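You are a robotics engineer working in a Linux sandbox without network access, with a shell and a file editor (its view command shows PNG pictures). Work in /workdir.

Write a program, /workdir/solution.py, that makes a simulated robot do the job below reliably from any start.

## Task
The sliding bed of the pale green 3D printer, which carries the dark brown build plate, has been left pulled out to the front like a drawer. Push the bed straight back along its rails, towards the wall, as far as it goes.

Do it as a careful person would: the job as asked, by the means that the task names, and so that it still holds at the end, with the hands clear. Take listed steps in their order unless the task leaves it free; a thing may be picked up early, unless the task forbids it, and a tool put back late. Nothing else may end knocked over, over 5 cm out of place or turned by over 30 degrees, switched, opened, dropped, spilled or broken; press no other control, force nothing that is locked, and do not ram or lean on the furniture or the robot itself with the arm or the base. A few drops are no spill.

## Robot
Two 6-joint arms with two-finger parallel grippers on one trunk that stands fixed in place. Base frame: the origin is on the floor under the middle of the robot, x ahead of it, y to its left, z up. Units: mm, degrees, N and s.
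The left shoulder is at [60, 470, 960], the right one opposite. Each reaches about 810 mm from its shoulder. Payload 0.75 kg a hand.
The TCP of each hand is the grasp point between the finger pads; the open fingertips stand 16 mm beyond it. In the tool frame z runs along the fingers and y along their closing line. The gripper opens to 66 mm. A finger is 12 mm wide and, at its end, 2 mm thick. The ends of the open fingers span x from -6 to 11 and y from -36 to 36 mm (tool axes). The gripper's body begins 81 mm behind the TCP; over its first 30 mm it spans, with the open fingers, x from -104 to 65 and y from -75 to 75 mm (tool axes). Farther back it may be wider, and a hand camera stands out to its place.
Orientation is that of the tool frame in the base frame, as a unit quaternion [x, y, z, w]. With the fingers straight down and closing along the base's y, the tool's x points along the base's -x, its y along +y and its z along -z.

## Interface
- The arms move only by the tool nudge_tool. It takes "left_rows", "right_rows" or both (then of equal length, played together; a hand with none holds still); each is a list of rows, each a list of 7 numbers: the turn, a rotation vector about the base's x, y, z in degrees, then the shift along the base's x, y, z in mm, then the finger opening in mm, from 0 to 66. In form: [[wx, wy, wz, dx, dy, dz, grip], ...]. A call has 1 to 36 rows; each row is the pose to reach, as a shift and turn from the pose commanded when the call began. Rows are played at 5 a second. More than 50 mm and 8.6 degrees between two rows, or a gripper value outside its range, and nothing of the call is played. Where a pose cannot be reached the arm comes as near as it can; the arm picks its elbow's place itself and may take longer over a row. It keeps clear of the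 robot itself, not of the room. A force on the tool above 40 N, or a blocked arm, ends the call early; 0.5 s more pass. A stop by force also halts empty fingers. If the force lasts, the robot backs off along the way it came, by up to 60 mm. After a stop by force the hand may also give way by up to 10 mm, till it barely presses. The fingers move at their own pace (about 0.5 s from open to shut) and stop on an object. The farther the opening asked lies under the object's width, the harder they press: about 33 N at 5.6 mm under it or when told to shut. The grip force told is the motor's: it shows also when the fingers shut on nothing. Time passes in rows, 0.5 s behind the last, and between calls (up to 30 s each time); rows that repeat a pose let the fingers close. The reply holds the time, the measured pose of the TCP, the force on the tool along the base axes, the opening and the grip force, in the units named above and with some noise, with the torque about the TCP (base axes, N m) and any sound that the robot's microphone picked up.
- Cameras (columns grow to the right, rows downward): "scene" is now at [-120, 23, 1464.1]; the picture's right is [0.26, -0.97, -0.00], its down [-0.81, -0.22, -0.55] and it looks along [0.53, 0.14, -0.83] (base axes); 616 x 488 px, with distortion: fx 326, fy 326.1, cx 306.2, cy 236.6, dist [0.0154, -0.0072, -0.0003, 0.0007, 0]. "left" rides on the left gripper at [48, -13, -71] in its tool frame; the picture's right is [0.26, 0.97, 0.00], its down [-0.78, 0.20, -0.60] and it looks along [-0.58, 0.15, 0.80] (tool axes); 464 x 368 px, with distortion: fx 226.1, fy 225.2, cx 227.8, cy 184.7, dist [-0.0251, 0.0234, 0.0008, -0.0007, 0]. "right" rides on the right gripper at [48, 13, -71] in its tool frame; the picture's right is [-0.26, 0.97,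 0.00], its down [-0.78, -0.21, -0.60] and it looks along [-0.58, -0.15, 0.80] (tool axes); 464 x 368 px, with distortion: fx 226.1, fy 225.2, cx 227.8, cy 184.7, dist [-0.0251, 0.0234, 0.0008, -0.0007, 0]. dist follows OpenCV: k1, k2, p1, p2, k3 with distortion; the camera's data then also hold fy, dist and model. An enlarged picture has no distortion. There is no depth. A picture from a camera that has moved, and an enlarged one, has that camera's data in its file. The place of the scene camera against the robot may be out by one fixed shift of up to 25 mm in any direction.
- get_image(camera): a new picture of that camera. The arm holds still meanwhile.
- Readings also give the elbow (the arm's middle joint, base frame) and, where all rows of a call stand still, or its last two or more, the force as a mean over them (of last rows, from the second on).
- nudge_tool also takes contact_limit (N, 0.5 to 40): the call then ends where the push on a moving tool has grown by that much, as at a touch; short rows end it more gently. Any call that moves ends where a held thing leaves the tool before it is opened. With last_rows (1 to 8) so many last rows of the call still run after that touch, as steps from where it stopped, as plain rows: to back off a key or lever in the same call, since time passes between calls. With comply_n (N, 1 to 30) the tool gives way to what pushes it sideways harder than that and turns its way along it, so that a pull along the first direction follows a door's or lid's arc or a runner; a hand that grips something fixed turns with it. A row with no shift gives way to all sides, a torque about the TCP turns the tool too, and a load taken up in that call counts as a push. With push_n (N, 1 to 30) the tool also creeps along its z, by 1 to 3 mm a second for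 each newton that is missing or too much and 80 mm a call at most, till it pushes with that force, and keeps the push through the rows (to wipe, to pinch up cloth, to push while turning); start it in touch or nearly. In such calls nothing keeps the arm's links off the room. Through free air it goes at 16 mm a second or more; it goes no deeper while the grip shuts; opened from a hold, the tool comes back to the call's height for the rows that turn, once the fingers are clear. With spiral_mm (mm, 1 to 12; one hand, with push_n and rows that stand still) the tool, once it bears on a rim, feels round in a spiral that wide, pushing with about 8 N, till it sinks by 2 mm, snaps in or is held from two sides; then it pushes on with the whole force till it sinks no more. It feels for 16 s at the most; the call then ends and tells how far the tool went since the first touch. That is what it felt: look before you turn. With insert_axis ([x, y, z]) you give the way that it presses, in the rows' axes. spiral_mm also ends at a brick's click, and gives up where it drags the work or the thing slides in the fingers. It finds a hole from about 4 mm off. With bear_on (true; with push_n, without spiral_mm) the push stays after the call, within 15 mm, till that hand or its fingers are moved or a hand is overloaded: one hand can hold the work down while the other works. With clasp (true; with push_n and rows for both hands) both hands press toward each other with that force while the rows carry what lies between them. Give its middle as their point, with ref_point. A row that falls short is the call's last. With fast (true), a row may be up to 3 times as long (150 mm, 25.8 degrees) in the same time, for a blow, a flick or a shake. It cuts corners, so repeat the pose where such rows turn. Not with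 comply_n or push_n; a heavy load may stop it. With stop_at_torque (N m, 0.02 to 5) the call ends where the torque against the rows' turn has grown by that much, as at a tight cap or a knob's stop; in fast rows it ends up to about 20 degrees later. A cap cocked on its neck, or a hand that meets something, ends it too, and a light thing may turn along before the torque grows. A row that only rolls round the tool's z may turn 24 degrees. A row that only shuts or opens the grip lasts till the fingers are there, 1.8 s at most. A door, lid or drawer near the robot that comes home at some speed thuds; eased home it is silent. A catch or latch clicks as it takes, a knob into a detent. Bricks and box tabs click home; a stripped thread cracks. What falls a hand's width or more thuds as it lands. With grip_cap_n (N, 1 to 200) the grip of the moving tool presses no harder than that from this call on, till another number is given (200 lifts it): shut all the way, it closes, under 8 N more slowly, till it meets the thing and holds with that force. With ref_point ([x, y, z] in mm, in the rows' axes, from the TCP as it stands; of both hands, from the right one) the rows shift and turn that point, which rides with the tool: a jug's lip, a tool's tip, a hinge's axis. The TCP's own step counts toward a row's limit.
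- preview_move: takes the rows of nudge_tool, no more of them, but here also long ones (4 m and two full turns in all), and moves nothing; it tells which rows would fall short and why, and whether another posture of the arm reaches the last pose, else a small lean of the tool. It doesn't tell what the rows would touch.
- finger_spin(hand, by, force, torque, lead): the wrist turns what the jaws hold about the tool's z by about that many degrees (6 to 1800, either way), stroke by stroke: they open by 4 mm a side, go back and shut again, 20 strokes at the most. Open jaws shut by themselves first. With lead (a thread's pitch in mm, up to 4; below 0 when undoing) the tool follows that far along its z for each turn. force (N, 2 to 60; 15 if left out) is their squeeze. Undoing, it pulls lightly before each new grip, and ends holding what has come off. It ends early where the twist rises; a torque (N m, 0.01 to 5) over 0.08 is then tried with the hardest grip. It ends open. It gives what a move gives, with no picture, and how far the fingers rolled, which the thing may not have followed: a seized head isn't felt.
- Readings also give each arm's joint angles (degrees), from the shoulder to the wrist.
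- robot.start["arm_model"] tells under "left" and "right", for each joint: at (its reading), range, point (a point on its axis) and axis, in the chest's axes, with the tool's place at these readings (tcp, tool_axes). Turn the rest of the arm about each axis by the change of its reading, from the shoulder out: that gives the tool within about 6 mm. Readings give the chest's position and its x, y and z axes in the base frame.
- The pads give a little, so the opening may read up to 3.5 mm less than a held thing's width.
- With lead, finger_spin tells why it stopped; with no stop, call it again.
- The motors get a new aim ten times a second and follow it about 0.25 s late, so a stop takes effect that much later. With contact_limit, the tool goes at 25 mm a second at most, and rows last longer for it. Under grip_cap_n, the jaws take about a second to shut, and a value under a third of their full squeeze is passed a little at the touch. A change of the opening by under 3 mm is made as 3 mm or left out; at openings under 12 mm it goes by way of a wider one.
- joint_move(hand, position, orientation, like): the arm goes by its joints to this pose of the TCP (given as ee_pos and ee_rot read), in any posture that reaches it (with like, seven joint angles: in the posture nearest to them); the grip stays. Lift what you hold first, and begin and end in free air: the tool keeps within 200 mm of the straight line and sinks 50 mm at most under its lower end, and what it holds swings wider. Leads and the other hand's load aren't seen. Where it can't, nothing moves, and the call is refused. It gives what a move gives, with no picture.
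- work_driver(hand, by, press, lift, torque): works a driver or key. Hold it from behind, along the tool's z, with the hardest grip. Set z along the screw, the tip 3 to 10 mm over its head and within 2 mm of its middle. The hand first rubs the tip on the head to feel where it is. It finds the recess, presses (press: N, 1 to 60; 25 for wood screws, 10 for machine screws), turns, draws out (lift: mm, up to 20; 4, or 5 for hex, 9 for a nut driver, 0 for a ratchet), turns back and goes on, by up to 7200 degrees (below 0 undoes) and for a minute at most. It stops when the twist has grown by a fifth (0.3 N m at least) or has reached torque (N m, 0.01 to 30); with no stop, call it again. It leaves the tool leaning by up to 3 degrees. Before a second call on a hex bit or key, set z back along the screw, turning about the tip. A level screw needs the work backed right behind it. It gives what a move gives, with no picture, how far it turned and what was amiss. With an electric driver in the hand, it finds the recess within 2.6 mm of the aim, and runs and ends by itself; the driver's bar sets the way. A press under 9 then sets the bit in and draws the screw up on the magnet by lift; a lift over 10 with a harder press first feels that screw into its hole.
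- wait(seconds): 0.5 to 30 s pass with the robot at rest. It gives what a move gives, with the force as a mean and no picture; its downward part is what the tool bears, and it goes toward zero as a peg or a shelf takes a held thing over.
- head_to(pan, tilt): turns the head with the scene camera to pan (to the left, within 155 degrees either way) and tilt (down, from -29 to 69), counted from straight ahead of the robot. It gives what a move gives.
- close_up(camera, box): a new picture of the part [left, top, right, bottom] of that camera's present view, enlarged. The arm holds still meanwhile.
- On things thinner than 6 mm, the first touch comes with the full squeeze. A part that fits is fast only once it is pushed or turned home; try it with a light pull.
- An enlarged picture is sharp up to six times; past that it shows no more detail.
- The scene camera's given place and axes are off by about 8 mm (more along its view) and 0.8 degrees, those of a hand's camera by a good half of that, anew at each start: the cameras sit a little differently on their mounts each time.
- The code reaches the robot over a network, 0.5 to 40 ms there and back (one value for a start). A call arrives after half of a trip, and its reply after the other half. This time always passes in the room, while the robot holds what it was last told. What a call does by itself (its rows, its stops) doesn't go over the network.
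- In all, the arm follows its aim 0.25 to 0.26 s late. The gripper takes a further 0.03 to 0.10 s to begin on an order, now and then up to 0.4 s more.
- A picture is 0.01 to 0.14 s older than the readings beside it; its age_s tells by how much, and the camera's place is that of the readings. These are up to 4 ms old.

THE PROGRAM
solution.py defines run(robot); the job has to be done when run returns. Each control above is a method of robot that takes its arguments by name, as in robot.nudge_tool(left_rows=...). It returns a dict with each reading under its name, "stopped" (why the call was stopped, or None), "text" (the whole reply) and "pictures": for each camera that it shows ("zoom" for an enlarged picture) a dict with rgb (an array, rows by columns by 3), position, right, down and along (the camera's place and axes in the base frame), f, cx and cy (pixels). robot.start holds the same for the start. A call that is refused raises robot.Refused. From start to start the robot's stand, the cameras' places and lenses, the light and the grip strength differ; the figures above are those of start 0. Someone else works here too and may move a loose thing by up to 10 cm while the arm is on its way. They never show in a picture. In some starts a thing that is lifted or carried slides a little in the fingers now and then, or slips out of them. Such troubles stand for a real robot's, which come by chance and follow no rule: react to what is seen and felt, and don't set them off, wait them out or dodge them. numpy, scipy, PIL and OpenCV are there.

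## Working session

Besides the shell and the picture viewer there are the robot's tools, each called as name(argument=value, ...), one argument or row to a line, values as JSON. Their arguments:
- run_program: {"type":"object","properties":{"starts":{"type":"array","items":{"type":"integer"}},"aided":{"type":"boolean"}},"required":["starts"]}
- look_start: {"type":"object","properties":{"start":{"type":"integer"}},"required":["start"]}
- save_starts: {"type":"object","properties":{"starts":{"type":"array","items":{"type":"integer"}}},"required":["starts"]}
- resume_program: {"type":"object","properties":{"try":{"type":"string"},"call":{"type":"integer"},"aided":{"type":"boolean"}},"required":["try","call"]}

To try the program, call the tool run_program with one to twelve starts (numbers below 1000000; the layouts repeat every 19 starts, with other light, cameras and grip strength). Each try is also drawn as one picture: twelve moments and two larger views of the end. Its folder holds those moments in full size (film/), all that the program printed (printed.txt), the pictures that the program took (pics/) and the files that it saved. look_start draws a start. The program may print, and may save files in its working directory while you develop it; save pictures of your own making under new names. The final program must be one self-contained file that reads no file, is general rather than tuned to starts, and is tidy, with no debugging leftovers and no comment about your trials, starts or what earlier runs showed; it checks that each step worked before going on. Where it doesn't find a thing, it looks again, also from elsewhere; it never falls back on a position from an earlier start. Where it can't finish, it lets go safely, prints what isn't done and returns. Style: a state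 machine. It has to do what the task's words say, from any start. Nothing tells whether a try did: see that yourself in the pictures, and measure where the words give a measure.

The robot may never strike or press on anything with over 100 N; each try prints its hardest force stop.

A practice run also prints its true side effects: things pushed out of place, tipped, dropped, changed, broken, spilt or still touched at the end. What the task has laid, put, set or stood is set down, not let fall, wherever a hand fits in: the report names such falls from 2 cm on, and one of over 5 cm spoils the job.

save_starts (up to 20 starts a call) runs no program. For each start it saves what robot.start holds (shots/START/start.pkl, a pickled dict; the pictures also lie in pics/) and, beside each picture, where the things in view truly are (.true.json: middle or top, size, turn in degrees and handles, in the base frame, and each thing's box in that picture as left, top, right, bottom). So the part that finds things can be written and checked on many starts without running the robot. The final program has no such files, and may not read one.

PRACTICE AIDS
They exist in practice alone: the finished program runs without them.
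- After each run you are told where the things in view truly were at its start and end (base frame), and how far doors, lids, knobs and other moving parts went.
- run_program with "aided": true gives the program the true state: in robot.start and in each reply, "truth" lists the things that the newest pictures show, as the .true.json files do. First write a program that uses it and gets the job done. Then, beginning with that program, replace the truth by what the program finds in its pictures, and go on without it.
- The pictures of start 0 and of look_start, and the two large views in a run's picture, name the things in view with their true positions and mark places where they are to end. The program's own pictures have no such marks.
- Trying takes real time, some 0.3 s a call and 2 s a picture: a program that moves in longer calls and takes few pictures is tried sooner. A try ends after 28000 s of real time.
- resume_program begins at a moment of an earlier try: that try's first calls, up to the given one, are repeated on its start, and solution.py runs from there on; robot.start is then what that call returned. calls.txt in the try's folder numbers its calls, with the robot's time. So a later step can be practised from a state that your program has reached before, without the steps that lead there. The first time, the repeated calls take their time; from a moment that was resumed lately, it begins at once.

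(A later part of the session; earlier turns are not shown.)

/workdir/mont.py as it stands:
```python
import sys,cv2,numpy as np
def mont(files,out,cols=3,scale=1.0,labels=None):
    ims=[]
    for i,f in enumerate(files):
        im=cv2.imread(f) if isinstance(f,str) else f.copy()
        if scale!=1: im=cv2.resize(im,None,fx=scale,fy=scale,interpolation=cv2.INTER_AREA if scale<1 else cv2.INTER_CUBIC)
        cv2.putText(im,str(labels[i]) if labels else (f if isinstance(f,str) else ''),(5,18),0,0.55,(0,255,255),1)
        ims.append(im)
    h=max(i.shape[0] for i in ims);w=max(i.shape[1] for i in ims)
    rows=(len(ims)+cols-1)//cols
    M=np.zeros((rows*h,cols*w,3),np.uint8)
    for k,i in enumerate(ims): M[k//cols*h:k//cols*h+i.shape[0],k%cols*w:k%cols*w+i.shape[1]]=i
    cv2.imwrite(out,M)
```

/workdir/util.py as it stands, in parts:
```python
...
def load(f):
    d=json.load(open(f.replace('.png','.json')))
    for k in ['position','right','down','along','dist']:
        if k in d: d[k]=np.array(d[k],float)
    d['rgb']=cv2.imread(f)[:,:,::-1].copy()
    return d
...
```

run_program(
  starts=[1,2],
  aided=true,
)

```text
start 1: the program ran to its end; ended at 41 s after 41 calls; force stops 1, the hardest at 40 N; side effects: none; picture: runs/005_start1/film.png
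truly, at the start (base frame, mm): printer bed middle [365.0, 56.0, 836.0], slid to -50.0 (shut -50.0, open 160.0); dryer tube middle [391.0, -201.0, 1188.0]; textured build plate middle [358.0, 55.0, 845.0], turned -90.0 degrees; filament spool middle [385.0, -316.0, 951.0], turned -90.0 degrees; print head middle [508.0, 1.0, 1120.0], slid to -0.0 (shut -180.0, open 75.0); printer gantry middle [549.0, 45.0, 1085.0], slid to 200.0 (shut 0.0, open 210.0); feed tube middle [429.0, -153.0, 1285.0]; printer park key middle [250.0, -163.0, 845.0], slid to -0.0 (shut 0.0, open 2.0); left unload key middle [347.0, -265.0, 1299.0], slid to -0.0 (shut 0.0, open 2.0); printer heat key middle [250.0, -143.0, 845.0], slid to -0.0 (shut 0.0, open 2.0); printer model key middle [250.0, -123.0, 845.0], slid to -0.0 (shut 0.0, open 2.0); dryer tube middle [495.0, -247.0, 1195.0]; printer print key middle [250.0, -103.0, 845.0], slid to -0.0 (shut 0.0, open 2.0); filament feeder middle [422.0, -326.0, 1222.0], turned -107.0 degrees; left feed key middle [347.0, -265.0, 1325.0], slid to -0.0 (shut 0.0, open 2.0); feed tube middle [443.0, -71.0, 1294.0]
truly, at the end (base frame, mm): printer bed middle [575.0, 56.0, 836.0], slid to 160.0 (shut -50.0, open 160.0); right unload key middle [326.0, -332.0, 1299.0], slid to -0.0 (shut 0.0, open 2.0); dryer tube middle [391.0, -204.0, 1180.0]; dryer door middle [331.0, -443.0, 958.0], turned to 0.0 degrees (shut 0.0, open 92.0); right feeder spindle middle [401.0, -388.0, 1184.0], turned to 0.0 degrees (shut 0.0, open 360.0); filament spool middle [385.0, -316.0, 951.0], turned -90.0 degrees; left unload key middle [347.0, -265.0, 1299.0], slid to -0.0 (shut 0.0, open 2.0); right feed key middle [326.0, -332.0, 1325.0], slid to -0.0 (shut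 0.0, open 2.0); dryer tube middle [376.0, -473.0, 1172.0]; filament feeder middle [422.0, -326.0, 1222.0], turned -107.0 degrees; left feeder spindle middle [441.0, -262.0, 1184.0], turned to 0.0 degrees (shut 0.0, open 360.0); left feed key middle [347.0, -265.0, 1325.0], slid to -0.0 (shut 0.0, open 2.0); printer park key middle [250.0, -163.0, 845.0], slid to -0.0 (shut 0.0, open 2.0); printer heat key middle [250.0, -143.0, 845.0], slid to -0.0 (shut 0.0, open 2.0); printer model key middle [250.0, -123.0, 845.0], slid to -0.0 (shut 0.0, open 2.0); dryer run key middle [323.0, -365.0, 816.0], slid to -0.0 (shut 0.0, open 2.0)
truly, parts that move: printer bed slides from -50 (shut) to 160 (open) mm: -50 at the start, -50 to 160 on the way, 160 at the end; print head slides from -180 (shut) to 75 (open) mm: -0 at the start, -0 to -0 on the way, -0 at the end; printer gantry slides from 0 (shut) to 210 (open) mm: 200 at the start, 200 to 200 on the way, 200 at the end; printer park key slides from 0 (shut) to 2 (open) mm: -0 at the start, -0 to -0 on the way, -0 at the end; left unload key slides from 0 (shut) to 2 (open) mm: -0 at the start, -0 to -0 on the way, -0 at the end; printer heat key slides from 0 (shut) to 2 (open) mm: -0 at the start, -0 to -0 on the way, -0 at the end; printer model key slides from 0 (shut) to 2 (open) mm: -0 at the start, -0 to -0 on the way, -0 at the end; printer print key slides from 0 (shut) to 2 (open) mm: -0 at the start, -0 to -0 on the way, -0 at the end
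0.8   1.5] tip [346.6 -29.7 827.8] re [ 0.1  0.6 -1. ] F [-13.2, 19.4, 2.2] bed 82.3  []
cmd [371.2 -27.9 841.6] err [-10.3  -1.5   1.1] tip [367.5 -29.5 828.1] re [-0.2  0.6 -0.9] F [-12.5, 21.0, 2.1] bed 102.7  []
cmd [401.2 -27.  842.1] err [-10.7  -2.5   0.4] tip [397.2 -29.7 828. ] re [-0.1  0.3 -1.1] F [-15.3, 22.5, 2.1] bed 131.9  []
cmd [409.2 -26.1 842.7] err [-10.2  -2.1  -0.1] tip [405.7 -28.4 828.1] re [-0.2  0.4 -1.2] F [-16.7, 23.2, 0.4] bed 140.0  []
cmd [417.2 -26.  843.2] err [-9.3 -2.  -0.5] tip [414.5 -28.1 828.1] re [ 0.1  0.5 -1. ] F [-17.3, 25.8, 0.4] bed 148.6  []
cmd [425.2 -26.  843.7] err [-9.6 -1.8 -1. ] tip [422.2 -27.9 828.1] re [ 0.2  0.5 -1. ] F [-18.1, 25.8, -0.2] bed 156.4  []
cmd [433.2 -26.1 844.2] err [-13.9  -2.3  -1.8] tip [425.8 -28.5 827.8] re [ 0.2  0.9 -0.9] F [-22.6, 29.6, 2.0] bed 160.0  []
cmd [441.2 -25.9 844.8] err [-22.3  -4.4  -7. ] tip [425.3 -30.3 823.1] re [ 0.6  1.3 -1.2] F [12.9, -25.2, 2.2] bed 160.0 stopped in row 2 (left hand): the force on the tool passed its limit at 40 N (the readings are from after the stop); the commanded pose is now the measured one []
time: 33.9
left_ee_pos: [418.9, -30.3, 837.8]
left_ee_rot: [0.011, 0.979, 0.003, 0.205]
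left_contact_force: [12.9, -25.2, 2.2]
left_moment: [0.27, 0.29, 0.12]
left_grip_width: 0.0
left_grip_force: 0.1
left_joint angles: [60.9, 54.9, 0.0, 47.3, -22.3, 67.5, 66.3]
left_elbow: [196.0, 225.9, 1084.0]
right_ee_pos: [165.7, -302.3, 1103.5]
right_ee_rot: [0.002, 1.0, 0.008, -0.001]
right_contact_force: [2.5, 3.5, 4.7]
right_moment: [-0.21, 0.26, 0.02]
right_grip_width: 66.0
right_grip_force: 0.0
right_joint angles: [57.2, -30.1, 0.0, 109.8, 0.6, 99.7, 57.4]
right_elbow: [6.0, -553.0, 1249.1]
left joints allow a turn about the tool's z of: [240.0, -100.0]
chest position: [0.1, 0.1, 959.9]
chest axes: [[1.0, 0.0, 0.0001], [0.0, 1.0, 0.0], [-0.0001, 0.0, 1.0]]
head pan, tilt: [5.0, 55.0]
stops so far: 1, the hardest at 40 N
stopped in row 2 (left hand): the force on the tool passed its limit at 40 N (the readings are from after the stop); the commanded pose is now the measured one
cmd [391.2 -25.9 859.8] err [-20.3  -1.1 -17.1] tip [377.2 -26.7 828. ] re [ 1.6  1.8 -1. ] F [12.4, -26.9, -3.3] bed 160.0  []
cmd [331.2 -25.9 939.8] err [-18.9  -5.1 -18.4] tip [318.7 -30.6 906.7] re [ 2.3  1.5 -1.3] F [1.0, 1.6, -8.4] bed 160.0  []
cmd [ 210.  280. 1080.] err [-16.  -12.9   9.6] tip [ 193.8  266.9 1073.6] re [-0.6  0.6 -0.6] F [6.0, -10.5, 6.0] bed 160.0  []

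start 2: the program ran to its end; ended at 41 s after 41 calls; force stops 1, the hardest at 40 N; side effects: none; picture: runs/005_start2/film.png
truly, at the start (base frame, mm): printer bed middle [415.0, 106.0, 836.0], slid to -50.0 (shut -50.0, open 160.0); printer park key middle [300.0, -113.0, 845.0], slid to -0.0 (shut 0.0, open 2.0); printer heat key middle [300.0, -93.0, 845.0], slid to -0.0 (shut 0.0, open 2.0); printer model key middle [300.0, -73.0, 845.0], slid to -0.0 (shut 0.0, open 2.0); printer print key middle [300.0, -53.0, 845.0], slid to -0.0 (shut 0.0, open 2.0); filament spool middle [435.0, -266.0, 951.0], turned -90.0 degrees; filament offcut middle [300.0, -26.0, 819.0], turned -85.0 degrees; dryer tube middle [437.0, -179.0, 1184.0]; outer left roller middle [496.0, -214.0, 860.0], turned to -0.6 degrees (shut 0.0, open 360.0); printer power switch middle [470.0, -48.0, 794.0], turned to 14.0 degrees (shut -14.0, open 14.0); small zip bag middle [457.0, -111.0, 765.0], turned -90.0 degrees; textured build plate middle [408.0, 105.0, 845.0], turned -90.0 degrees; dryer run key middle [373.0, -315.0, 816.0], slid to -0.0 (shut 0.0, open 2.0); left feeder spindle middle [490.0, -231.0, 1184.0], turned to -0.0 degrees (shut 0.0, open 360.0); dryer door middle [381.0, -393.0, 958.0], turned to 0.0 degrees (shut 0.0, open 92.0); dryer plus key middle [373.0, -337.0, 816.0], slid to -0.0 (shut 0.0, open 2.0)
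truly, at the end (base frame, mm): printer bed middle [625.0, 106.0, 836.0], slid to 160.0 (shut -50.0, open 160.0); dryer door middle [381.0, -393.0, 958.0], turned to 0.0 degrees (shut 0.0, open 92.0); dryer tube middle [437.0, -179.0, 1184.0]; left unload key middle [402.0, -262.0, 1299.0], slid to -0.0 (shut 0.0, open 2.0); right unload key middle [402.0, -333.0, 1299.0], slid to -0.0 (shut 0.0, open 2.0); dryer tube middle [433.0, -438.0, 1169.0]; filament spool middle [435.0, -266.0, 951.0], turned -90.0 degrees; left feed key middle [402.0, -262.0, 1325.0], slid to -0.0 (shut 0.0, open 2.0); right feed key middle [402.0, -333.0, 1325.0], slid to -0.0 (shut 0.0, open 2.0); left feeder spindle middle [490.0, -231.0, 1184.0], turned to -0.0 degrees (shut 0.0, open 360.0); right feeder spindle middle [490.0, -363.0, 1184.0], turned to -0.0 degrees (shut 0.0, open 360.0); filament feeder middle [491.0, -297.0, 1222.0], turned -90.0 degrees; printer park key middle [300.0, -113.0, 845.0], slid to -0.0 (shut 0.0, open 2.0); printer heat key middle [300.0, -93.0, 845.0], slid to -0.0 (shut 0.0, open 2.0); dryer run key middle [373.0, -315.0, 816.0], slid to -0.0 (shut 0.0, open 2.0); dryer plus key middle [373.0, -337.0, 816.0], slid to -0.0 (shut 0.0, open 2.0)
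truly, parts that move: printer bed slides from -50 (shut) to 160 (open) mm: -50 at the start, -50 to 160 on the way, 160 at the end; printer park key slides from 0 (shut) to 2 (open) mm: -0 at the start, -0 to -0 on the way, -0 at the end; printer heat key slides from 0 (shut) to 2 (open) mm: -0 at the start, -0 to -0 on the way, -0 at the end; printer model key slides from 0 (shut) to 2 (open) mm: -0 at the start, -0 to -0 on the way, -0 at the end; printer print key slides from 0 (shut) to 2 (open) mm: -0 at the start, -0 to -0 on the way, -0 at the end; outer left roller turns from 0 (shut) to 360 (open) degrees: -0.6 at the start, -0.6 to -0.6 on the way, -0.6 at the end; printer power switch turns from -14 (shut) to 14 (open) degrees: 14 at the start, 14 to 14 on the way, 14 at the end; dryer run key slides from 0 (shut) to 2 (open) mm: -0 at the start, -0 to -0 on the way, -0 at the end
.1  -3.6] tip [396.5  21.1 826.9] re [ 0.5  1.1 -0.6] F [-14.0, 18.1, 1.1] bed 77.6  []
cmd [421.2  18.5 846.3] err [-11.7   2.   -4. ] tip [416.   20.5 827.7] re [ 0.3  0.9 -0.8] F [-14.1, 18.5, 1.5] bed 96.1  []
cmd [451.2  19.4 847. ] err [-10.6   1.   -3.8] tip [447.2  20.3 828.6] re [-0.   0.6 -0.9] F [-16.6, 21.2, -0.5] bed 127.5  []
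cmd [459.2  20.3 847.2] err [-10.3   0.2  -3.4] tip [455.5  20.4 829.2] re [-0.   0.8 -1.1] F [-17.7, 22.0, -0.5] bed 135.6  []
cmd [467.2  21.2 847. ] err [-11.   -0.7  -3.2] tip [462.8  20.3 829.2] re [-0.1  0.6 -1.2] F [-18.6, 20.4, -0.1] bed 142.8  []
cmd [475.2  22.1 846.9] err [-11.4  -1.5  -2.9] tip [470.4  20.4 829.4] re [-0.1  0.6 -1.3] F [-19.8, 21.3, -0.8] bed 150.7  []
cmd [483.2  23.  846.6] err [-12.1  -2.3  -2.6] tip [477.7  20.5 829.4] re [-0.3  0.5 -1.4] F [-19.7, 21.8, 0.6] bed 157.8  []
cmd [491.2  23.7 846.3] err [-18.5  -5.8  -2.1] tip [479.2  17.7 829.6] re [-0.3  1.2 -1.5] F [0.9, -0.4, 0.4] bed 160.0 stopped in row 2 (left hand): the force on the tool passed its limit at 40 N (the readings are from after the stop); the commanded pose is now the measured one []
time: 34.5
left_ee_pos: [472.7, 17.9, 844.2]
left_ee_rot: [0.012, 0.978, -0.005, 0.206]
left_contact_force: [0.9, -0.4, 0.4]
left_moment: [-0.02, 0.1, 0.03]
left_grip_width: 0.0
left_grip_force: 0.0
left_joint angles: [53.5, 50.4, 0.0, 54.8, -21.1, 61.2, 60.2]
left_elbow: [219.9, 254.0, 1104.9]
right_ee_pos: [170.2, -298.6, 1109.4]
right_ee_rot: [0.001, 1.0, 0.007, 0.003]
right_contact_force: [1.1, 0.5, -0.8]
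right_moment: [0.04, 0.12, 0.04]
right_grip_width: 66.1
right_grip_force: 0.0
right_joint angles: [57.1, -29.0, 0.0, 107.9, 0.2, 100.3, 57.2]
right_elbow: [9.1, -547.9, 1251.1]
left joints allow a turn about the tool's z of: [230.0, -110.0]
chest position: [-0.0, 0.1, 959.9]
chest axes: [[1.0, 0.0, 0.0], [0.0, 1.0, 0.0], [0.0, 0.0, 1.0]]
head pan, tilt: [5.0, 54.9]
stops so far: 1, the hardest at 40 N
stopped in row 2 (left hand): the force on the tool passed its limit at 40 N (the readings are from after the stop); the commanded pose is now the measured one
cmd [441.2  23.7 861.3] err [-16.8  -2.5 -17. ] tip [430.7  21.4 829.6] re [ 1.2  1.9 -1. ] F [14.9, -23.4, -4.2] bed 160.0  []
cmd [381.2  23.7 941.3] err [-13.   -8.1 -13.6] tip [374.6  15.7 913. ] re [ 1.2  1.3 -1.5] F [10.8, -20.7, -1.9] bed 160.0  []
cmd [ 210.  280. 1080.] err [-12.5 -11.6   7.8] tip [ 197.4  268.2 1071.8] re [-0.7  0.3 -0.9] F [5.3, -12.5, 6.2] bed 160.0  []
```

```bash
cd /workdir; for s in 1 2; do grep -E "^(cmd)" runs/005_start$s/printed.txt | cut -c1-190; echo; done; ls runs/005_start1
```

```text
cmd [ 210.  280. 1080.] err [ 5.3 -4.2  5.3] tip [ 215.3  275.8 1069.3] re [ 0.   0.1 -0.2] F [6.5, -10.8, 5.5] bed -50.0  []
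cmd [ 213.   22. 1000.] err [0.9 2.7 4.1] tip [213.9  24.6 988.1] re [-0.3 -0.1  0. ] F [-7.0, 19.4, -7.0] bed -50.0  []
cmd [203. -28. 930.] err [-0.7  3.3  1.9] tip [202.3 -24.6 915.9] re [ 0.2 -0.1  0. ] F [-6.1, 21.6, -1.6] bed -50.0  []
cmd [193. -28. 885.] err [ 1.1 -0.7  8.5] tip [194.2 -28.9 877.5] re [-0.7 -0.3  0. ] F [1.6, -3.0, 5.1] bed -50.0  []
cmd [193. -28. 885.] err [2.  0.  6.4] tip [195.2 -28.2 875.4] re [-0.6 -0.7  0.2] F [1.9, -5.0, 6.6] bed -50.0  []
cmd [188. -28. 845.] err [1.5 0.  7.4] tip [189.7 -28.2 836.4] re [-0.8 -0.8  0.1] F [1.9, -3.4, 5.3] bed -50.0  []
cmd [198. -28. 845.] err [-0.8  3.1  4.1] tip [197.4 -25.  833.1] re [-0.2 -0.6  0.1] F [-6.1, 21.1, -0.4] bed -50.0  []
cmd [218.  -29.9 842.5] err [-6.   2.8  3.9] tip [212.1 -27.1 830.4] re [-0.1 -0.3  0.1] F [-9.7, 23.4, 3.3] bed -46.6  []
cmd [238.  -30.4 841.7] err [-6.8  2.8  4.5] tip [231.3 -27.6 830.2] re [-0.1 -0.2  0. ] F [-10.6, 23.3, 4.6] bed -27.6  []
cmd [257.2 -30.6 841. ] err [-9.   2.7  4.5] tip [248.9 -27.8 829.5] re [ 0.2  0.2 -0.5] F [-10.3, 17.4, 2.4] bed -10.5  []
cmd [276.1 -30.7 840.6] err [-8.3  2.4  4.3] tip [269.6 -28.3 829. ] re [-0.1  0.4 -0.4] F [-8.0, 13.4, 4.2] bed 9.0  []
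cmd [295.1 -30.5 840.4] err [-7.1  2.2  3.5] tip [290.9 -28.3 828.2] re [-0.1  0.  -0.2] F [-12.2, 23.4, 6.0] bed 28.9  []
cmd [314.  -30.3 840.7] err [-8.8  2.1  2.1] tip [309.1 -28.2 827.3] re [ 0.1  0.2 -0.5] F [-9.3, 15.1, 3.5] bed 46.4  []
cmd [333.  -30.2 841.4] err [-11.1  -0.1   2.4] tip [326.8 -30.5 828.6] re [-0.3  0.4 -0.9] F [-11.7, 19.1, 3.7] bed 63.5  []
cmd [352.  -28.8 841.2] err [-11.3  -0.8   1.5] tip [346.6 -29.7 827.8] re [ 0.1  0.6 -1. ] F [-13.2, 19.4, 2.2] bed 82.3  []
cmd [371.2 -27.9 841.6] err [-10.3  -1.5   1.1] tip [367.5 -29.5 828.1] re [-0.2  0.6 -0.9] F [-12.5, 21.0, 2.1] bed 102.7  []
cmd [401.2 -27.  842.1] err [-10.7  -2.5   0.4] tip [397.2 -29.7 828. ] re [-0.1  0.3 -1.1] F [-15.3, 22.5, 2.1] bed 131.9  []
cmd [409.2 -26.1 842.7] err [-10.2  -2.1  -0.1] tip [405.7 -28.4 828.1] re [-0.2  0.4 -1.2] F [-16.7, 23.2, 0.4] bed 140.0  []
cmd [417.2 -26.  843.2] err [-9.3 -2.  -0.5] tip [414.5 -28.1 828.1] re [ 0.1  0.5 -1. ] F [-17.3, 25.8, 0.4] bed 148.6  []
cmd [425.2 -26.  843.7] err [-9.6 -1.8 -1. ] tip [422.2 -27.9 828.1] re [ 0.2  0.5 -1. ] F [-18.1, 25.8, -0.2] bed 156.4  []
cmd [433.2 -26.1 844.2] err [-13.9  -2.3  -1.8] tip [425.8 -28.5 827.8] re [ 0.2  0.9 -0.9] F [-22.6, 29.6, 2.0] bed 160.0  []
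cmd [441.2 -25.9 844.8] err [-22.3  -4.4  -7. ] tip [425.3 -30.3 823.1] re [ 0.6  1.3 -1.2] F [12.9, -25.2, 2.2] bed 160.0 stopped in row 2 (left hand): the force on the tool passed its limi
cmd [391.2 -25.9 859.8] err [-20.3  -1.1 -17.1] tip [377.2 -26.7 828. ] re [ 1.6  1.8 -1. ] F [12.4, -26.9, -3.3] bed 160.0  []
cmd [331.2 -25.9 939.8] err [-18.9  -5.1 -18.4] tip [318.7 -30.6 906.7] re [ 2.3  1.5 -1.3] F [1.0, 1.6, -8.4] bed 160.0  []
cmd [ 210.  280. 1080.] err [-16.  -12.9   9.6] tip [ 193.8  266.9 1073.6] re [-0.6  0.6 -0.6] F [6.0, -10.5, 6.0] bed 160.0  []

cmd [ 210.  280. 1080.] err [ 1.9 -3.7  3. ] tip [ 211.9  276.2 1067. ] re [-0.2 -0.1 -0.2] F [6.6, -10.4, 5.2] bed -50.0  []
cmd [ 263.   72. 1000.] err [-1.   4.9  3. ] tip [262.1  76.8 987. ] re [-0.3 -0.3 -0.1] F [-9.0, 17.2, -6.8] bed -50.0  []
cmd [253.  22. 930.] err [-1.5  7.3  2.6] tip [251.5  29.3 916.6] re [ 0.1 -0.1 -0.1] F [-6.9, 17.8, -1.3] bed -50.0  []
cmd [243.  22. 885.] err [-0.4  2.2  5.8] tip [242.7  24.  874.8] re [-0.7 -0.5 -0.1] F [1.5, -2.9, 5.6] bed -50.0  []
cmd [243.  22. 885.] err [-0.5  2.3  4.4] tip [242.6  24.1 873.4] re [-0.7 -0.5 -0.1] F [-0.5, 3.3, 3.1] bed -50.0  []
cmd [238.  22. 845.] err [0.8 2.2 7.3] tip [238.9  24.1 836.3] re [-0.5 -0.3  0. ] F [1.5, -4.4, 5.4] bed -50.0  []
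cmd [248.  22. 845.] err [-3.7  4.2  2.4] tip [244.4  26.2 831.4] re [ 0.  -0.2 -0.1] F [-5.2, 12.0, 2.3] bed -50.0  []
cmd [268.   19.5 843.6] err [-5.8  4.6  2. ] tip [262.3  24.1 829.6] re [-0.1 -0.3 -0.1] F [-11.4, 19.0, 1.7] bed -49.9  []
cmd [288.   18.2 843.2] err [-6.   4.8  2.2] tip [282.   23.  829.4] re [ 0.1 -0.1  0. ] F [-12.7, 21.1, 2.3] bed -30.2  []
cmd [307.2  17.6 842.9] err [-8.2  5.3  2. ] tip [299.7  23.  828.9] re [ 0.2  0.5 -0.2] F [-12.4, 20.2, 3.2] bed -13.1  []
cmd [326.1  17.1 842.9] err [-7.8  5.8  1.2] tip [320.   23.1 828.2] re [ 0.6  0.5 -0.1] F [-13.0, 20.0, 3.7] bed 5.6  []
cmd [345.1  16.5 843.2] err [-8.3  5.6  0.1] tip [339.5  22.2 827.5] re [ 0.5  0.7 -0.3] F [-13.4, 19.9, 2.8] bed 23.7  []
cmd [364.   16.5 843.8] err [-9.   4.6 -1.1] tip [358.8  21.1 827.2] re [ 0.3  0.5 -0.4] F [-12.9, 19.4, 2.2] bed 41.7  []
cmd [383.   17.  844.6] err [-11.5   3.6  -2.4] tip [376.2  20.7 826.9] re [ 0.5  1.  -0.5] F [-14.2, 18.8, 0.7] bed 58.3  []
cmd [402.   17.9 845.4] err [-11.2   3.1  -3.6] tip [396.5  21.1 826.9] re [ 0.5  1.1 -0.6] F [-14.0, 18.1, 1.1] bed 77.6  []
cmd [421.2  18.5 846.3] err [-11.7   2.   -4. ] tip [416.   20.5 827.7] re [ 0.3  0.9 -0.8] F [-14.1, 18.5, 1.5] bed 96.1  []
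cmd [451.2  19.4 847. ] err [-10.6   1.   -3.8] tip [447.2  20.3 828.6] re [-0.   0.6 -0.9] F [-16.6, 21.2, -0.5] bed 127.5  []
cmd [459.2  20.3 847.2] err [-10.3   0.2  -3.4] tip [455.5  20.4 829.2] re [-0.   0.8 -1.1] F [-17.7, 22.0, -0.5] bed 135.6  []
cmd [467.2  21.2 847. ] err [-11.   -0.7  -3.2] tip [462.8  20.3 829.2] re [-0.1  0.6 -1.2] F [-18.6, 20.4, -0.1] bed 142.8  []
cmd [475.2  22.1 846.9] err [-11.4  -1.5  -2.9] tip [470.4  20.4 829.4] re [-0.1  0.6 -1.3] F [-19.8, 21.3, -0.8] bed 150.7  []
cmd [483.2  23.  846.6] err [-12.1  -2.3  -2.6] tip [477.7  20.5 829.4] re [-0.3  0.5 -1.4] F [-19.7, 21.8, 0.6] bed 157.8  []
cmd [491.2  23.7 846.3] err [-18.5  -5.8  -2.1] tip [479.2  17.7 829.6] re [-0.3  1.2 -1.5] F [0.9, -0.4, 0.4] bed 160.0 stopped in row 2 (left hand): the force on the tool passed its limit 
cmd [441.2  23.7 861.3] err [-16.8  -2.5 -17. ] tip [430.7  21.4 829.6] re [ 1.2  1.9 -1. ] F [14.9, -23.4, -4.2] bed 160.0  []
cmd [381.2  23.7 941.3] err [-13.   -8.1 -13.6] tip [374.6  15.7 913. ] re [ 1.2  1.3 -1.5] F [10.8, -20.7, -1.9] bed 160.0  []
cmd [ 210.  280. 1080.] err [-12.5 -11.6   7.8] tip [ 197.4  268.2 1071.8] re [-0.7  0.3 -0.9] F [5.3, -12.5, 6.2] bed 160.0  []

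after_left.pkl
calls.txt
closed.pkl
end_left.pkl
end_scene.pkl
film
film.png
look0.pkl
look1.pkl
look2.pkl
park.pkl
pics
printed.txt
scene.pkl
solution.py
zoom.pkl
zoom_end.pkl
```

View /workdir/runs/005_start1/film.png

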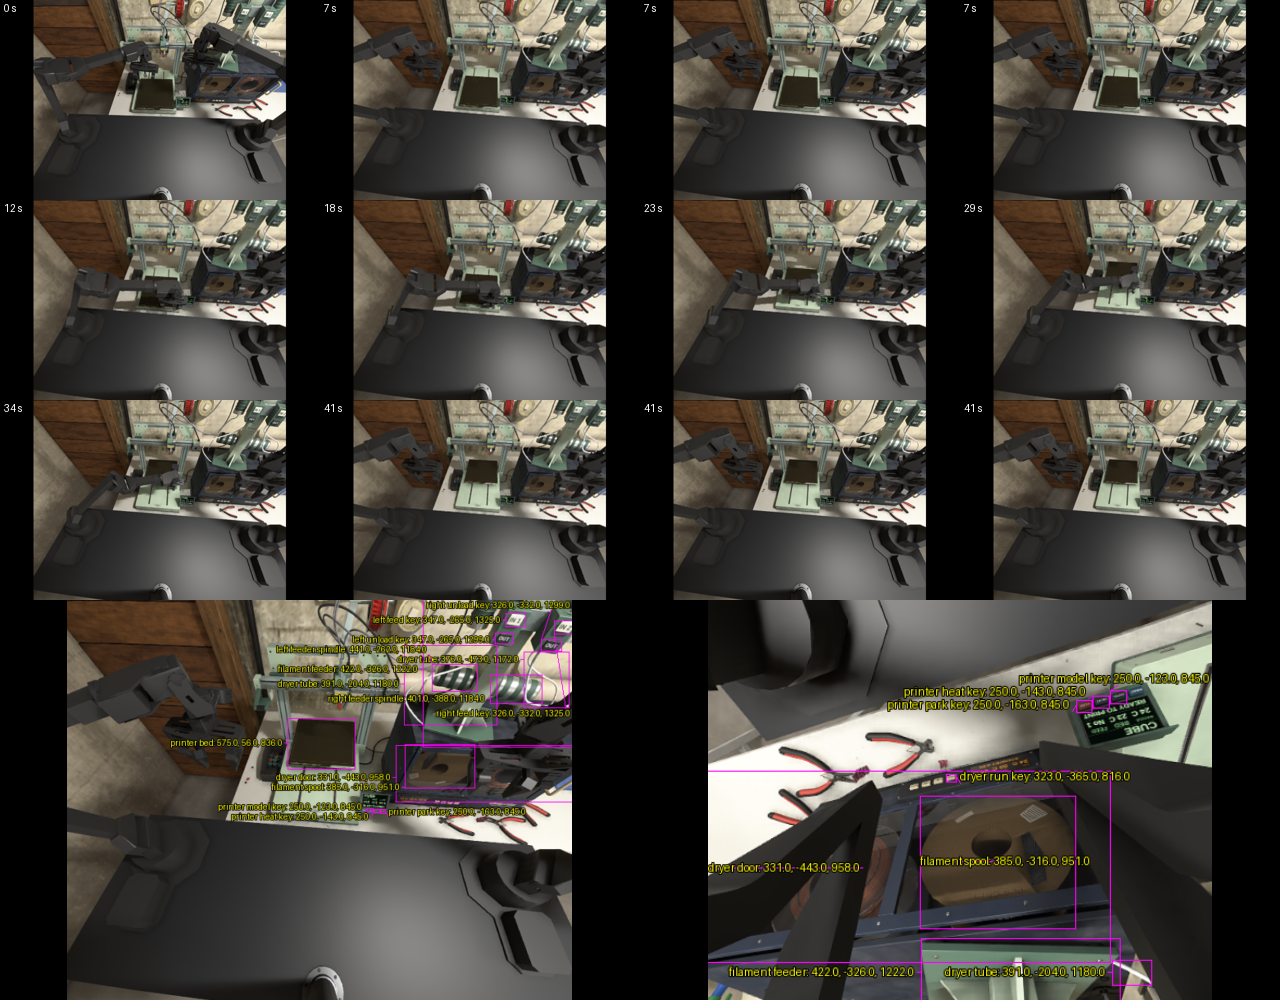

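```bash
cd /workdir; python3 -c "
from mont import *
import pickle
ims=[];lab=[]
for s in (1,2):
  for n in ['park','look0','look1','look2','closed','end_left','after_left','zoom_end']:
    r=pickle.load(open(f'runs/005_start{s}/{n}.pkl','rb')); p=list(r['pictures'].values())[0]
    ims.append(cv2.resize(p['rgb'][:,:,::-1],(464,368))); lab.append(f'{s} {n}')
mont(ims,'viz/a.png',labels=lab,cols=4)
"
```

```text
(no output)
```

View /workdir/viz/a.png

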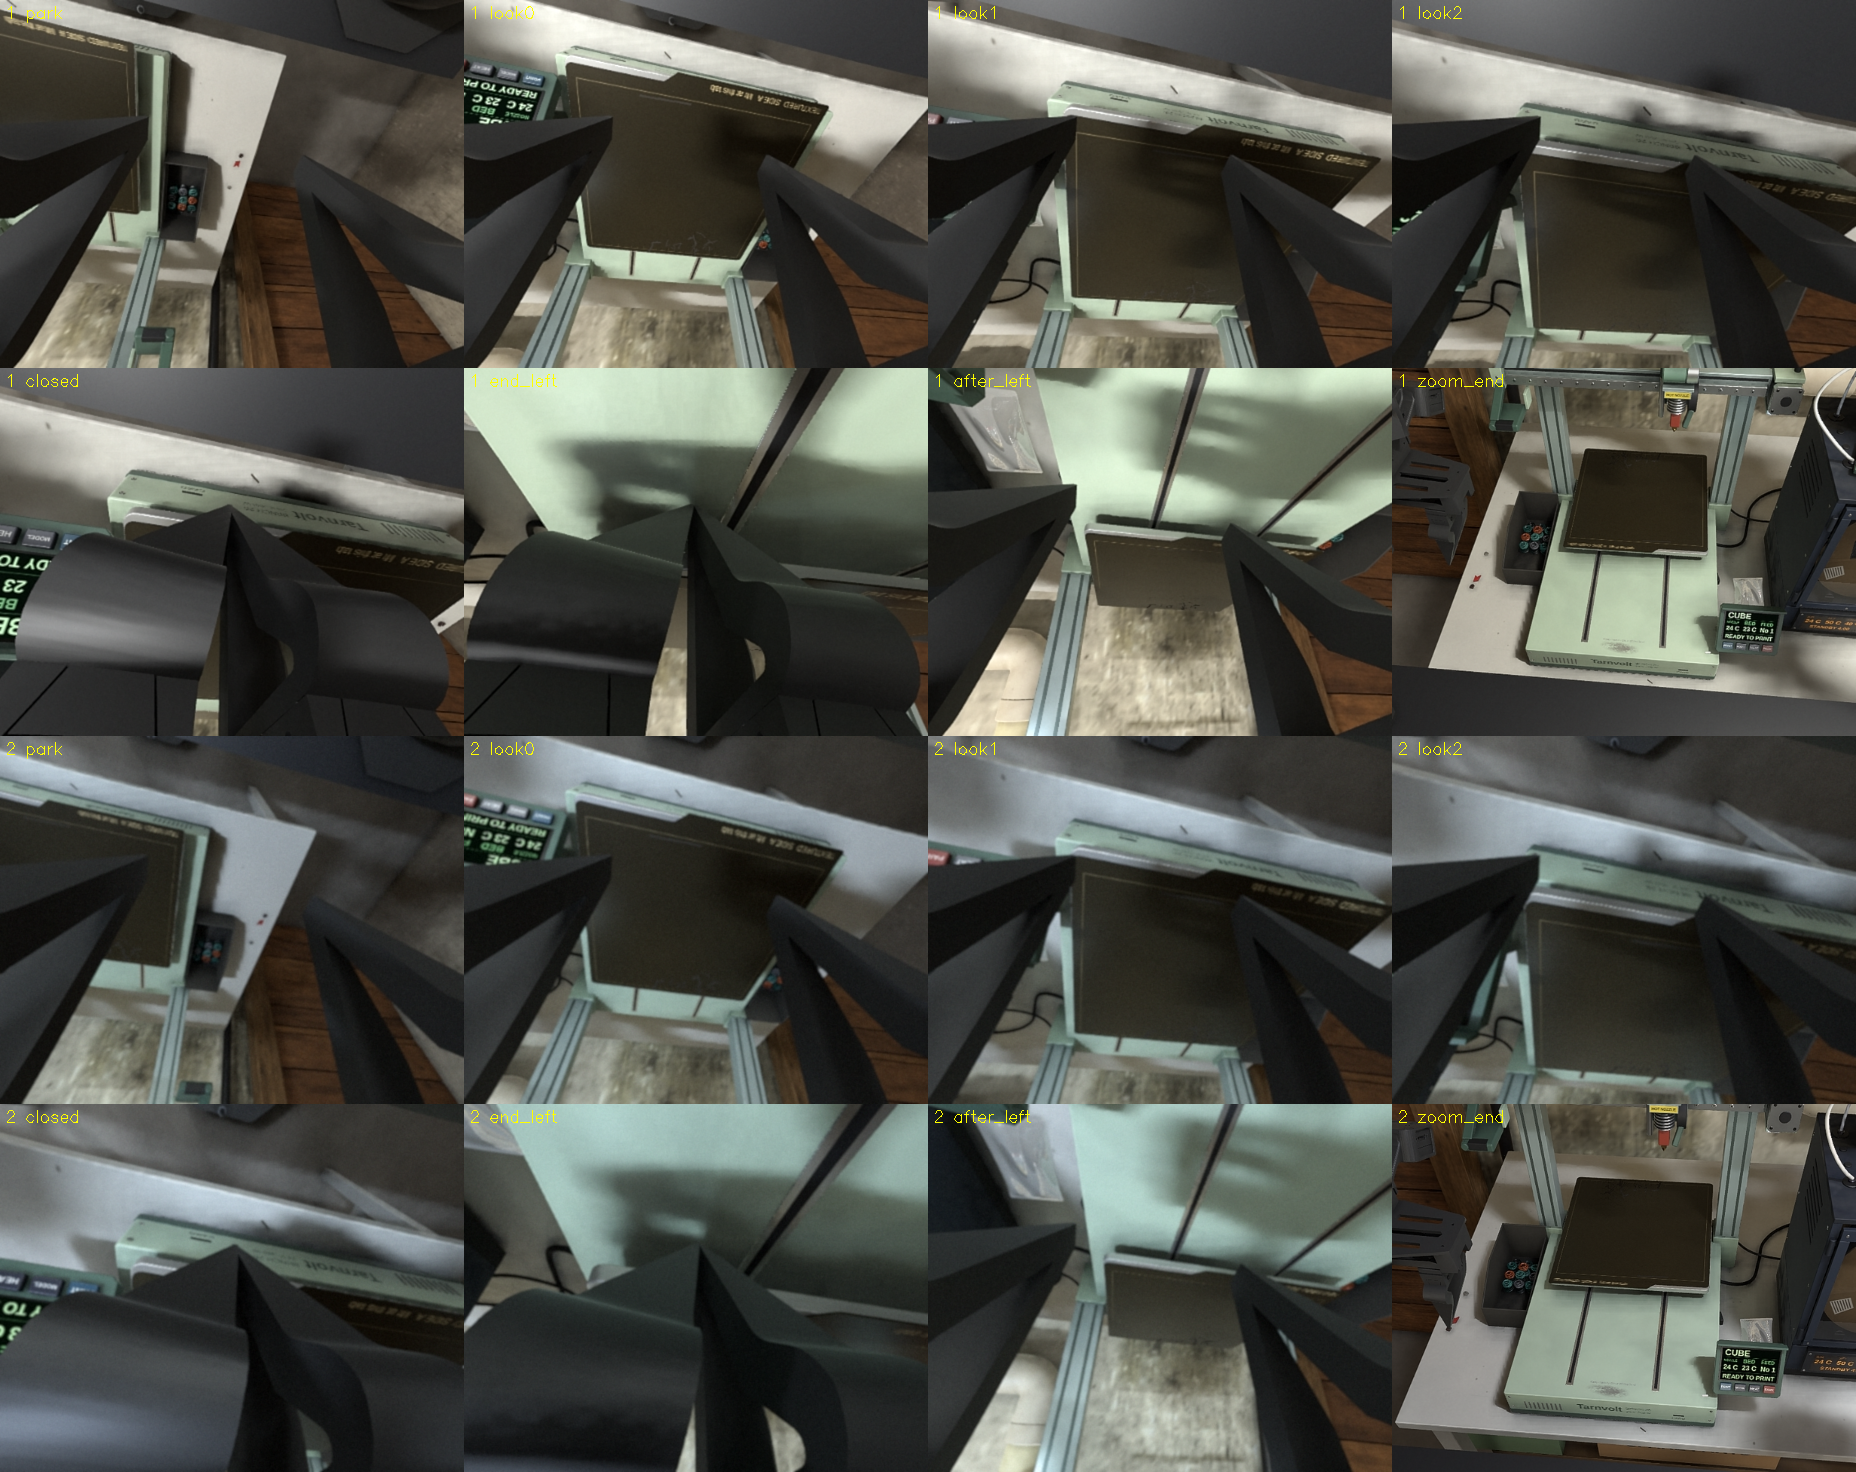

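```bash
cd /workdir; cat > vision.py <<'E'
from dataclasses import dataclass
from enum import Enum, auto

import cv2
import numpy as np
from scipy.ndimage import gaussian_filter1d, map_coordinates
from scipy.optimize import least_squares
from scipy.spatial.transform import Rotation

# Plate frame (mm): origin in the middle of the plate's top, x back along the rails, y left, z up.
PLATE_SIZE = np.array([280.0, 258.0])
PLATE_EDGES = [  # straight parts of the outline, anticlockwise
    ((140, -120), (140, 120)),
    ((131, 129), (-131, 129)),
    ((-140, 120), (-140, -28)),
    ((-138, -33), (-130, -40)),
    ((-128, -46), (-128, -120)),
    ((-119, -129), (131, -129)),
]


def yaw_turn(degrees):
    return Rotation.from_euler("z", degrees, degrees=True)


def sample_outline(spacing=7.0):
    """Points on the plate's outline and their outward normals."""
    points, normals = [], []
    for start, end in np.array(PLATE_EDGES, float):
        run = end - start
        length = np.linalg.norm(run)
        for share in np.linspace(0, 1, int(length / spacing) + 2):
            points.append([*(start + share * run), 0.0])
            normals.append([run[1] / length, -run[0] / length, 0.0])
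    return np.array(points), np.array(normals)


OUTLINE, OUTWARD = sample_outline()


class View:
    """A picture together with its camera model."""

    def __init__(self, picture):
        self.rgb = np.asarray(picture["rgb"])
        self.position = np.asarray(picture["position"], float)
        self.axes = np.array([picture[key] for key in ("right", "down", "along")], float)
        self.focal = np.array([picture["f"], picture.get("fy", picture["f"])], float)
        self.centre = np.array([picture["cx"], picture["cy"]], float)
        self.dist = np.asarray(picture.get("dist", np.zeros(5)), float)
        self.size = np.array(self.rgb.shape[1::-1])
        grey = cv2.GaussianBlur(self.rgb.astype(np.float32).mean(axis=2), (0, 0), 0.8)
        # The opening wipes the thin print off the plate and leaves its outline.
        self.shade = np.log(cv2.morphologyEx(grey, cv2.MORPH_OPEN, np.ones((3, 3))) + 8.0)

    def project(self, points):
        local = (np.asarray(points) - self.position) @ self.axes.T
        depth = np.maximum(local[..., 2], 1.0)
        x, y = np.clip(local[..., 0] / depth, -2, 2), np.clip(local[..., 1] / depth, -2, 2)
        k1, k2, p1, p2, k3 = self.dist
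        r2 = x * x + y * y
        gain = 1 + r2 * (k1 + r2 * (k2 + r2 * k3))
        bent = np.stack([x * gain + 2 * p1 * x * y + p2 * (r2 + 2 * x * x),
                         y * gain + 2 * p2 * x * y + p1 * (r2 + 2 * y * y)], axis=-1)
        return bent * self.focal + self.centre

    def rays(self, pixels):
        flat = ((np.asarray(pixels, float) - self.centre) / self.focal).reshape(-1, 1, 2)
        flat = cv2.undistortPoints(flat, np.eye(3), self.dist).reshape(-1, 2)
        return np.column_stack([flat, np.ones(len(flat))]) @ self.axes

    def shade_at(self, points):
        pixels = self.project(points)
        return map_coordinates(self.shade, [pixels[..., 1], pixels[..., 0]], order=1, mode="nearest")

    def colour_at(self, points):
        column, row = np.clip(self.project(points), 0, self.size - 1).astype(int).T
        return np.median(self.rgb[row, column], axis=0) + 1.0


@dataclass
class Plate:
    """A pose of the build plate, and the share of its outline that the picture bears out."""

    centre: np.ndarray
    turn: Rotation
    support: float = 0.0

    def place(self, points):
        return np.asarray(points, float) @ self.turn.as_matrix().T + self.centre

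    def local(self, point):
        return self.turn.inv().apply(point - self.centre)

    @property
    def yaw(self):
        rails = self.turn.apply([1.0, 0.0, 0.0])
        return float(np.degrees(np.arctan2(rails[1], rails[0])))


def edge_points(view, plate, reach):
    """Where the dark plate meets something brighter, across each point of its expected outline."""
    offsets = np.arange(-reach - 4, reach + 4.1, 0.5)
    probes = plate.place(OUTLINE[:, None] + offsets[:, None] * OUTWARD[:, None])
    inside = view.shade_at(plate.place(OUTLINE - (reach + 6) * OUTWARD))
    # Capping the brightness keeps shadow borders beyond the plate from outshining its edge.
    profile = np.minimum(view.shade_at(probes), inside[:, None] + 0.8)
    slope = gaussian_filter1d(profile, 2.5, axis=1, order=1, mode="nearest")[:, 8:-8]
    best = slope.argmax(axis=1)
    rows = np.arange(len(OUTLINE))
    found = (profile[rows, best + 16] - profile[rows, best] > 0.22) & (best > 0) & (best < slope.shape[1] - 1)
    return probes[rows, best + 8], found


def fit_plate(view, plate, tilt_error, keep_height=False):
    """Refines a rough pose on the plate's edges; tilt_error is how far the camera may be off level."""
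    for reach in (16, 12, 8, 5, 4):
        points, found = edge_points(view, plate, reach)
        if found.mean() < 0.25:
            return Plate(plate.centre, plate.turn)
        rays = points[found] - view.position

        def moved(step, start=plate):
            return Plate(start.centre + step[:3], Rotation.from_rotvec(np.radians(step[3:])) * start.turn)

        def misfit(step):
            pose = moved(step)
            eye, sight = pose.local(view.position), pose.turn.inv().apply(rays)
            hits = eye - sight * (eye[2] / sight[:, 2:])
            return ((hits - OUTLINE[found]) * OUTWARD[found]).sum(axis=1)

        def residuals(step):
            gaps, scale = misfit(step), reach / 5.0
            robust = np.sign(gaps) * scale * np.sqrt(np.log1p((gaps / scale) ** 2))
            lean = np.degrees(moved(step).turn.apply([0.0, 0.0, 1.0])[:2])
            return np.concatenate([robust, 3.0 * lean / tilt_error, [step[2] * (10.0 if keep_height else 0.01)]])

        step = least_squares(residuals, np.zeros(6), max_nfev=40).x
        support = np.count_nonzero(np.abs(misfit(step)) < 2.0) / len(OUTLINE)
        plate = moved(step)
    return Plate(plate.centre, plate.turn, support)


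def plate_guesses(view):
    """Level poses for the dark patches of a picture that have about the plate's shape."""
    guesses = []
    for level in np.log(np.array([35, 45, 58, 75, 95]) + 8.0):
        mask = cv2.morphologyEx((view.shade < level).astype(np.uint8), cv2.MORPH_OPEN, np.ones((5, 5)))
        for contour in cv2.findContours(mask, cv2.RETR_LIST, cv2.CHAIN_APPROX_SIMPLE)[0]:
            rays = view.rays(contour[:, 0])
            if cv2.contourArea(contour) < 1200 or rays[:, 2].max() > -0.2:
                continue
            flat = (rays[:, :2] / -rays[:, 2:]).astype(np.float32)
            middle, sides, angle = cv2.minAreaRect(flat)
            if min(sides) < 0.72 * max(sides) or cv2.contourArea(flat) < 0.75 * sides[0] * sides[1]:
                continue
            drop = np.sqrt(PLATE_SIZE.prod() / (sides[0] * sides[1]))
            centre = view.position + drop * np.array([*middle, -1.0])
            if all(np.linalg.norm(centre - other.centre) > 10 for other in guesses):
                guesses.append(Plate(centre, yaw_turn((angle + 45) % 90 - 45)))
    return guesses


def looks_like_plate(view, plate):
    """A plate is warmer in colour than its surroundings and has pale green beside it."""
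    red, green, blue = view.colour_at(plate.place(0.7 * OUTLINE))
    ring = plate.place(OUTLINE + 9 * OUTWARD)
    ring_red, ring_green, ring_blue = view.colour_at(ring)
    return red / blue > 1.1 * ring_red / ring_blue and ring_green > 1.5 * green


def find_plate(view):
    """The plate in a picture of the scene camera, or None."""
    fits = [fit_plate(view, guess, tilt_error=1.0) for guess in plate_guesses(view)]
    fits = [fit for fit in fits if fit.support > 0.6 and looks_like_plate(view, fit)]
    return max(fits, key=lambda fit: fit.support, default=None)


def find_plate_near(view, expected):
    """The plate in a picture of a hand camera, sought around its expected pose, or None."""
    spread = np.arange(-63.0, 64.0, 7.0)
    shifts = np.stack(np.meshgrid(spread, spread, np.arange(-48.0, 49.0, 12.0)), axis=-1).reshape(-1, 3)
    outer, inner = (OUTLINE + 7 * OUTWARD)[::3], (OUTLINE - 7 * OUTWARD)[::3]
    fits = []
    for twist in (-6, -3, 0, 3, 6):
        plate = Plate(expected.centre, yaw_turn(twist) * expected.turn)
        contrast = (view.shade_at(plate.place(outer) + shifts[:, None])
                    - view.shade_at(plate.place(inner) + shifts[:, None]))
        best = shifts[np.clip(contrast, -0.6, 0.6).mean(axis=1).argmax()]
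        fits.append(fit_plate(view, Plate(plate.centre + best, plate.turn), tilt_error=6.0))
    best = max(fits, key=lambda fit: fit.support)
    return best if best.support > 0.45 else None
E
cat > tv.py <<'E'
import sys,pickle,time,glob,json
from vision import *
from mont import mont
def draw(v,pl):
    im=v.rgb[:,:,::-1].copy()
    if pl is not None:
        for u in v.project(pl.place(OUTLINE)): cv2.circle(im,(int(round(u[0])),int(round(u[1]))),1,(0,0,255),-1)
    return im
def desc(pl): return None if pl is None else f'{pl.centre.round(1)} rot {np.degrees(pl.turn.as_rotvec()).round(1)} sup {pl.support:.2f}'
if __name__=='__main__':
  ims=[];lab=[]
  for d in sys.argv[1:]:
    L=lambda n: pickle.load(open(f'{d}/{n}.pkl','rb'))
    V=lambda n: View(list(L(n)['pictures'].values())[0])
    print(d,[t['centre'] for t in L('scene')['truth'] if t['name']=='printer bed'])
    for n in ['scene','zoom_end','zoom']:
        v=V(n); t=time.time(); pl=find_plate(v); print('  ',n,desc(pl),round(time.time()-t,2)); ims.append(cv2.resize(draw(v,pl),(464,368))); lab.append(n)
    for n in ['look0','look1','look2']:
        v=V(n); t=time.time(); h=find_plate_near(v,pl); r=L(n)
        tip=np.array(r['left_ee_pos'])+16*Rotation.from_quat(r['left_ee_rot']).apply([0,0,1])
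        print('  ',n,desc(h),'plate by tip',None if h is None else (tip-h.local(tip)).round(1),round(time.time()-t,2)); ims.append(draw(v,h)); lab.append(n)
  mont(ims,'viz/a.png',labels=lab,cols=3)
E
python3 tv.py runs/005_start1 runs/005_start2
```

```text
runs/005_start1 [[365.0, 56.0, 836.0]]
   scene [364.3  47.1 864. ] rot [-0.2 -0.8  0.2] sup 0.91 0.1
   zoom_end [577.7  44.8 865.3] rot [-0.1 -0.9 -0.2] sup 0.83 0.23
   zoom [364.8  45.3 862.8] rot [-0.1 -1.3 -0.2] sup 1.00 0.1Traceback (most recent call last):
  File "/workdir/tv.py", line 20, in <module>
    tip=np.array(r['left_ee_pos'])+16*Rotation.from_quat(r['left_ee_rot']).apply([0,0,1])
                 ~^^^^^^^^^^^^^^^
KeyError: 'left_ee_pos'
```

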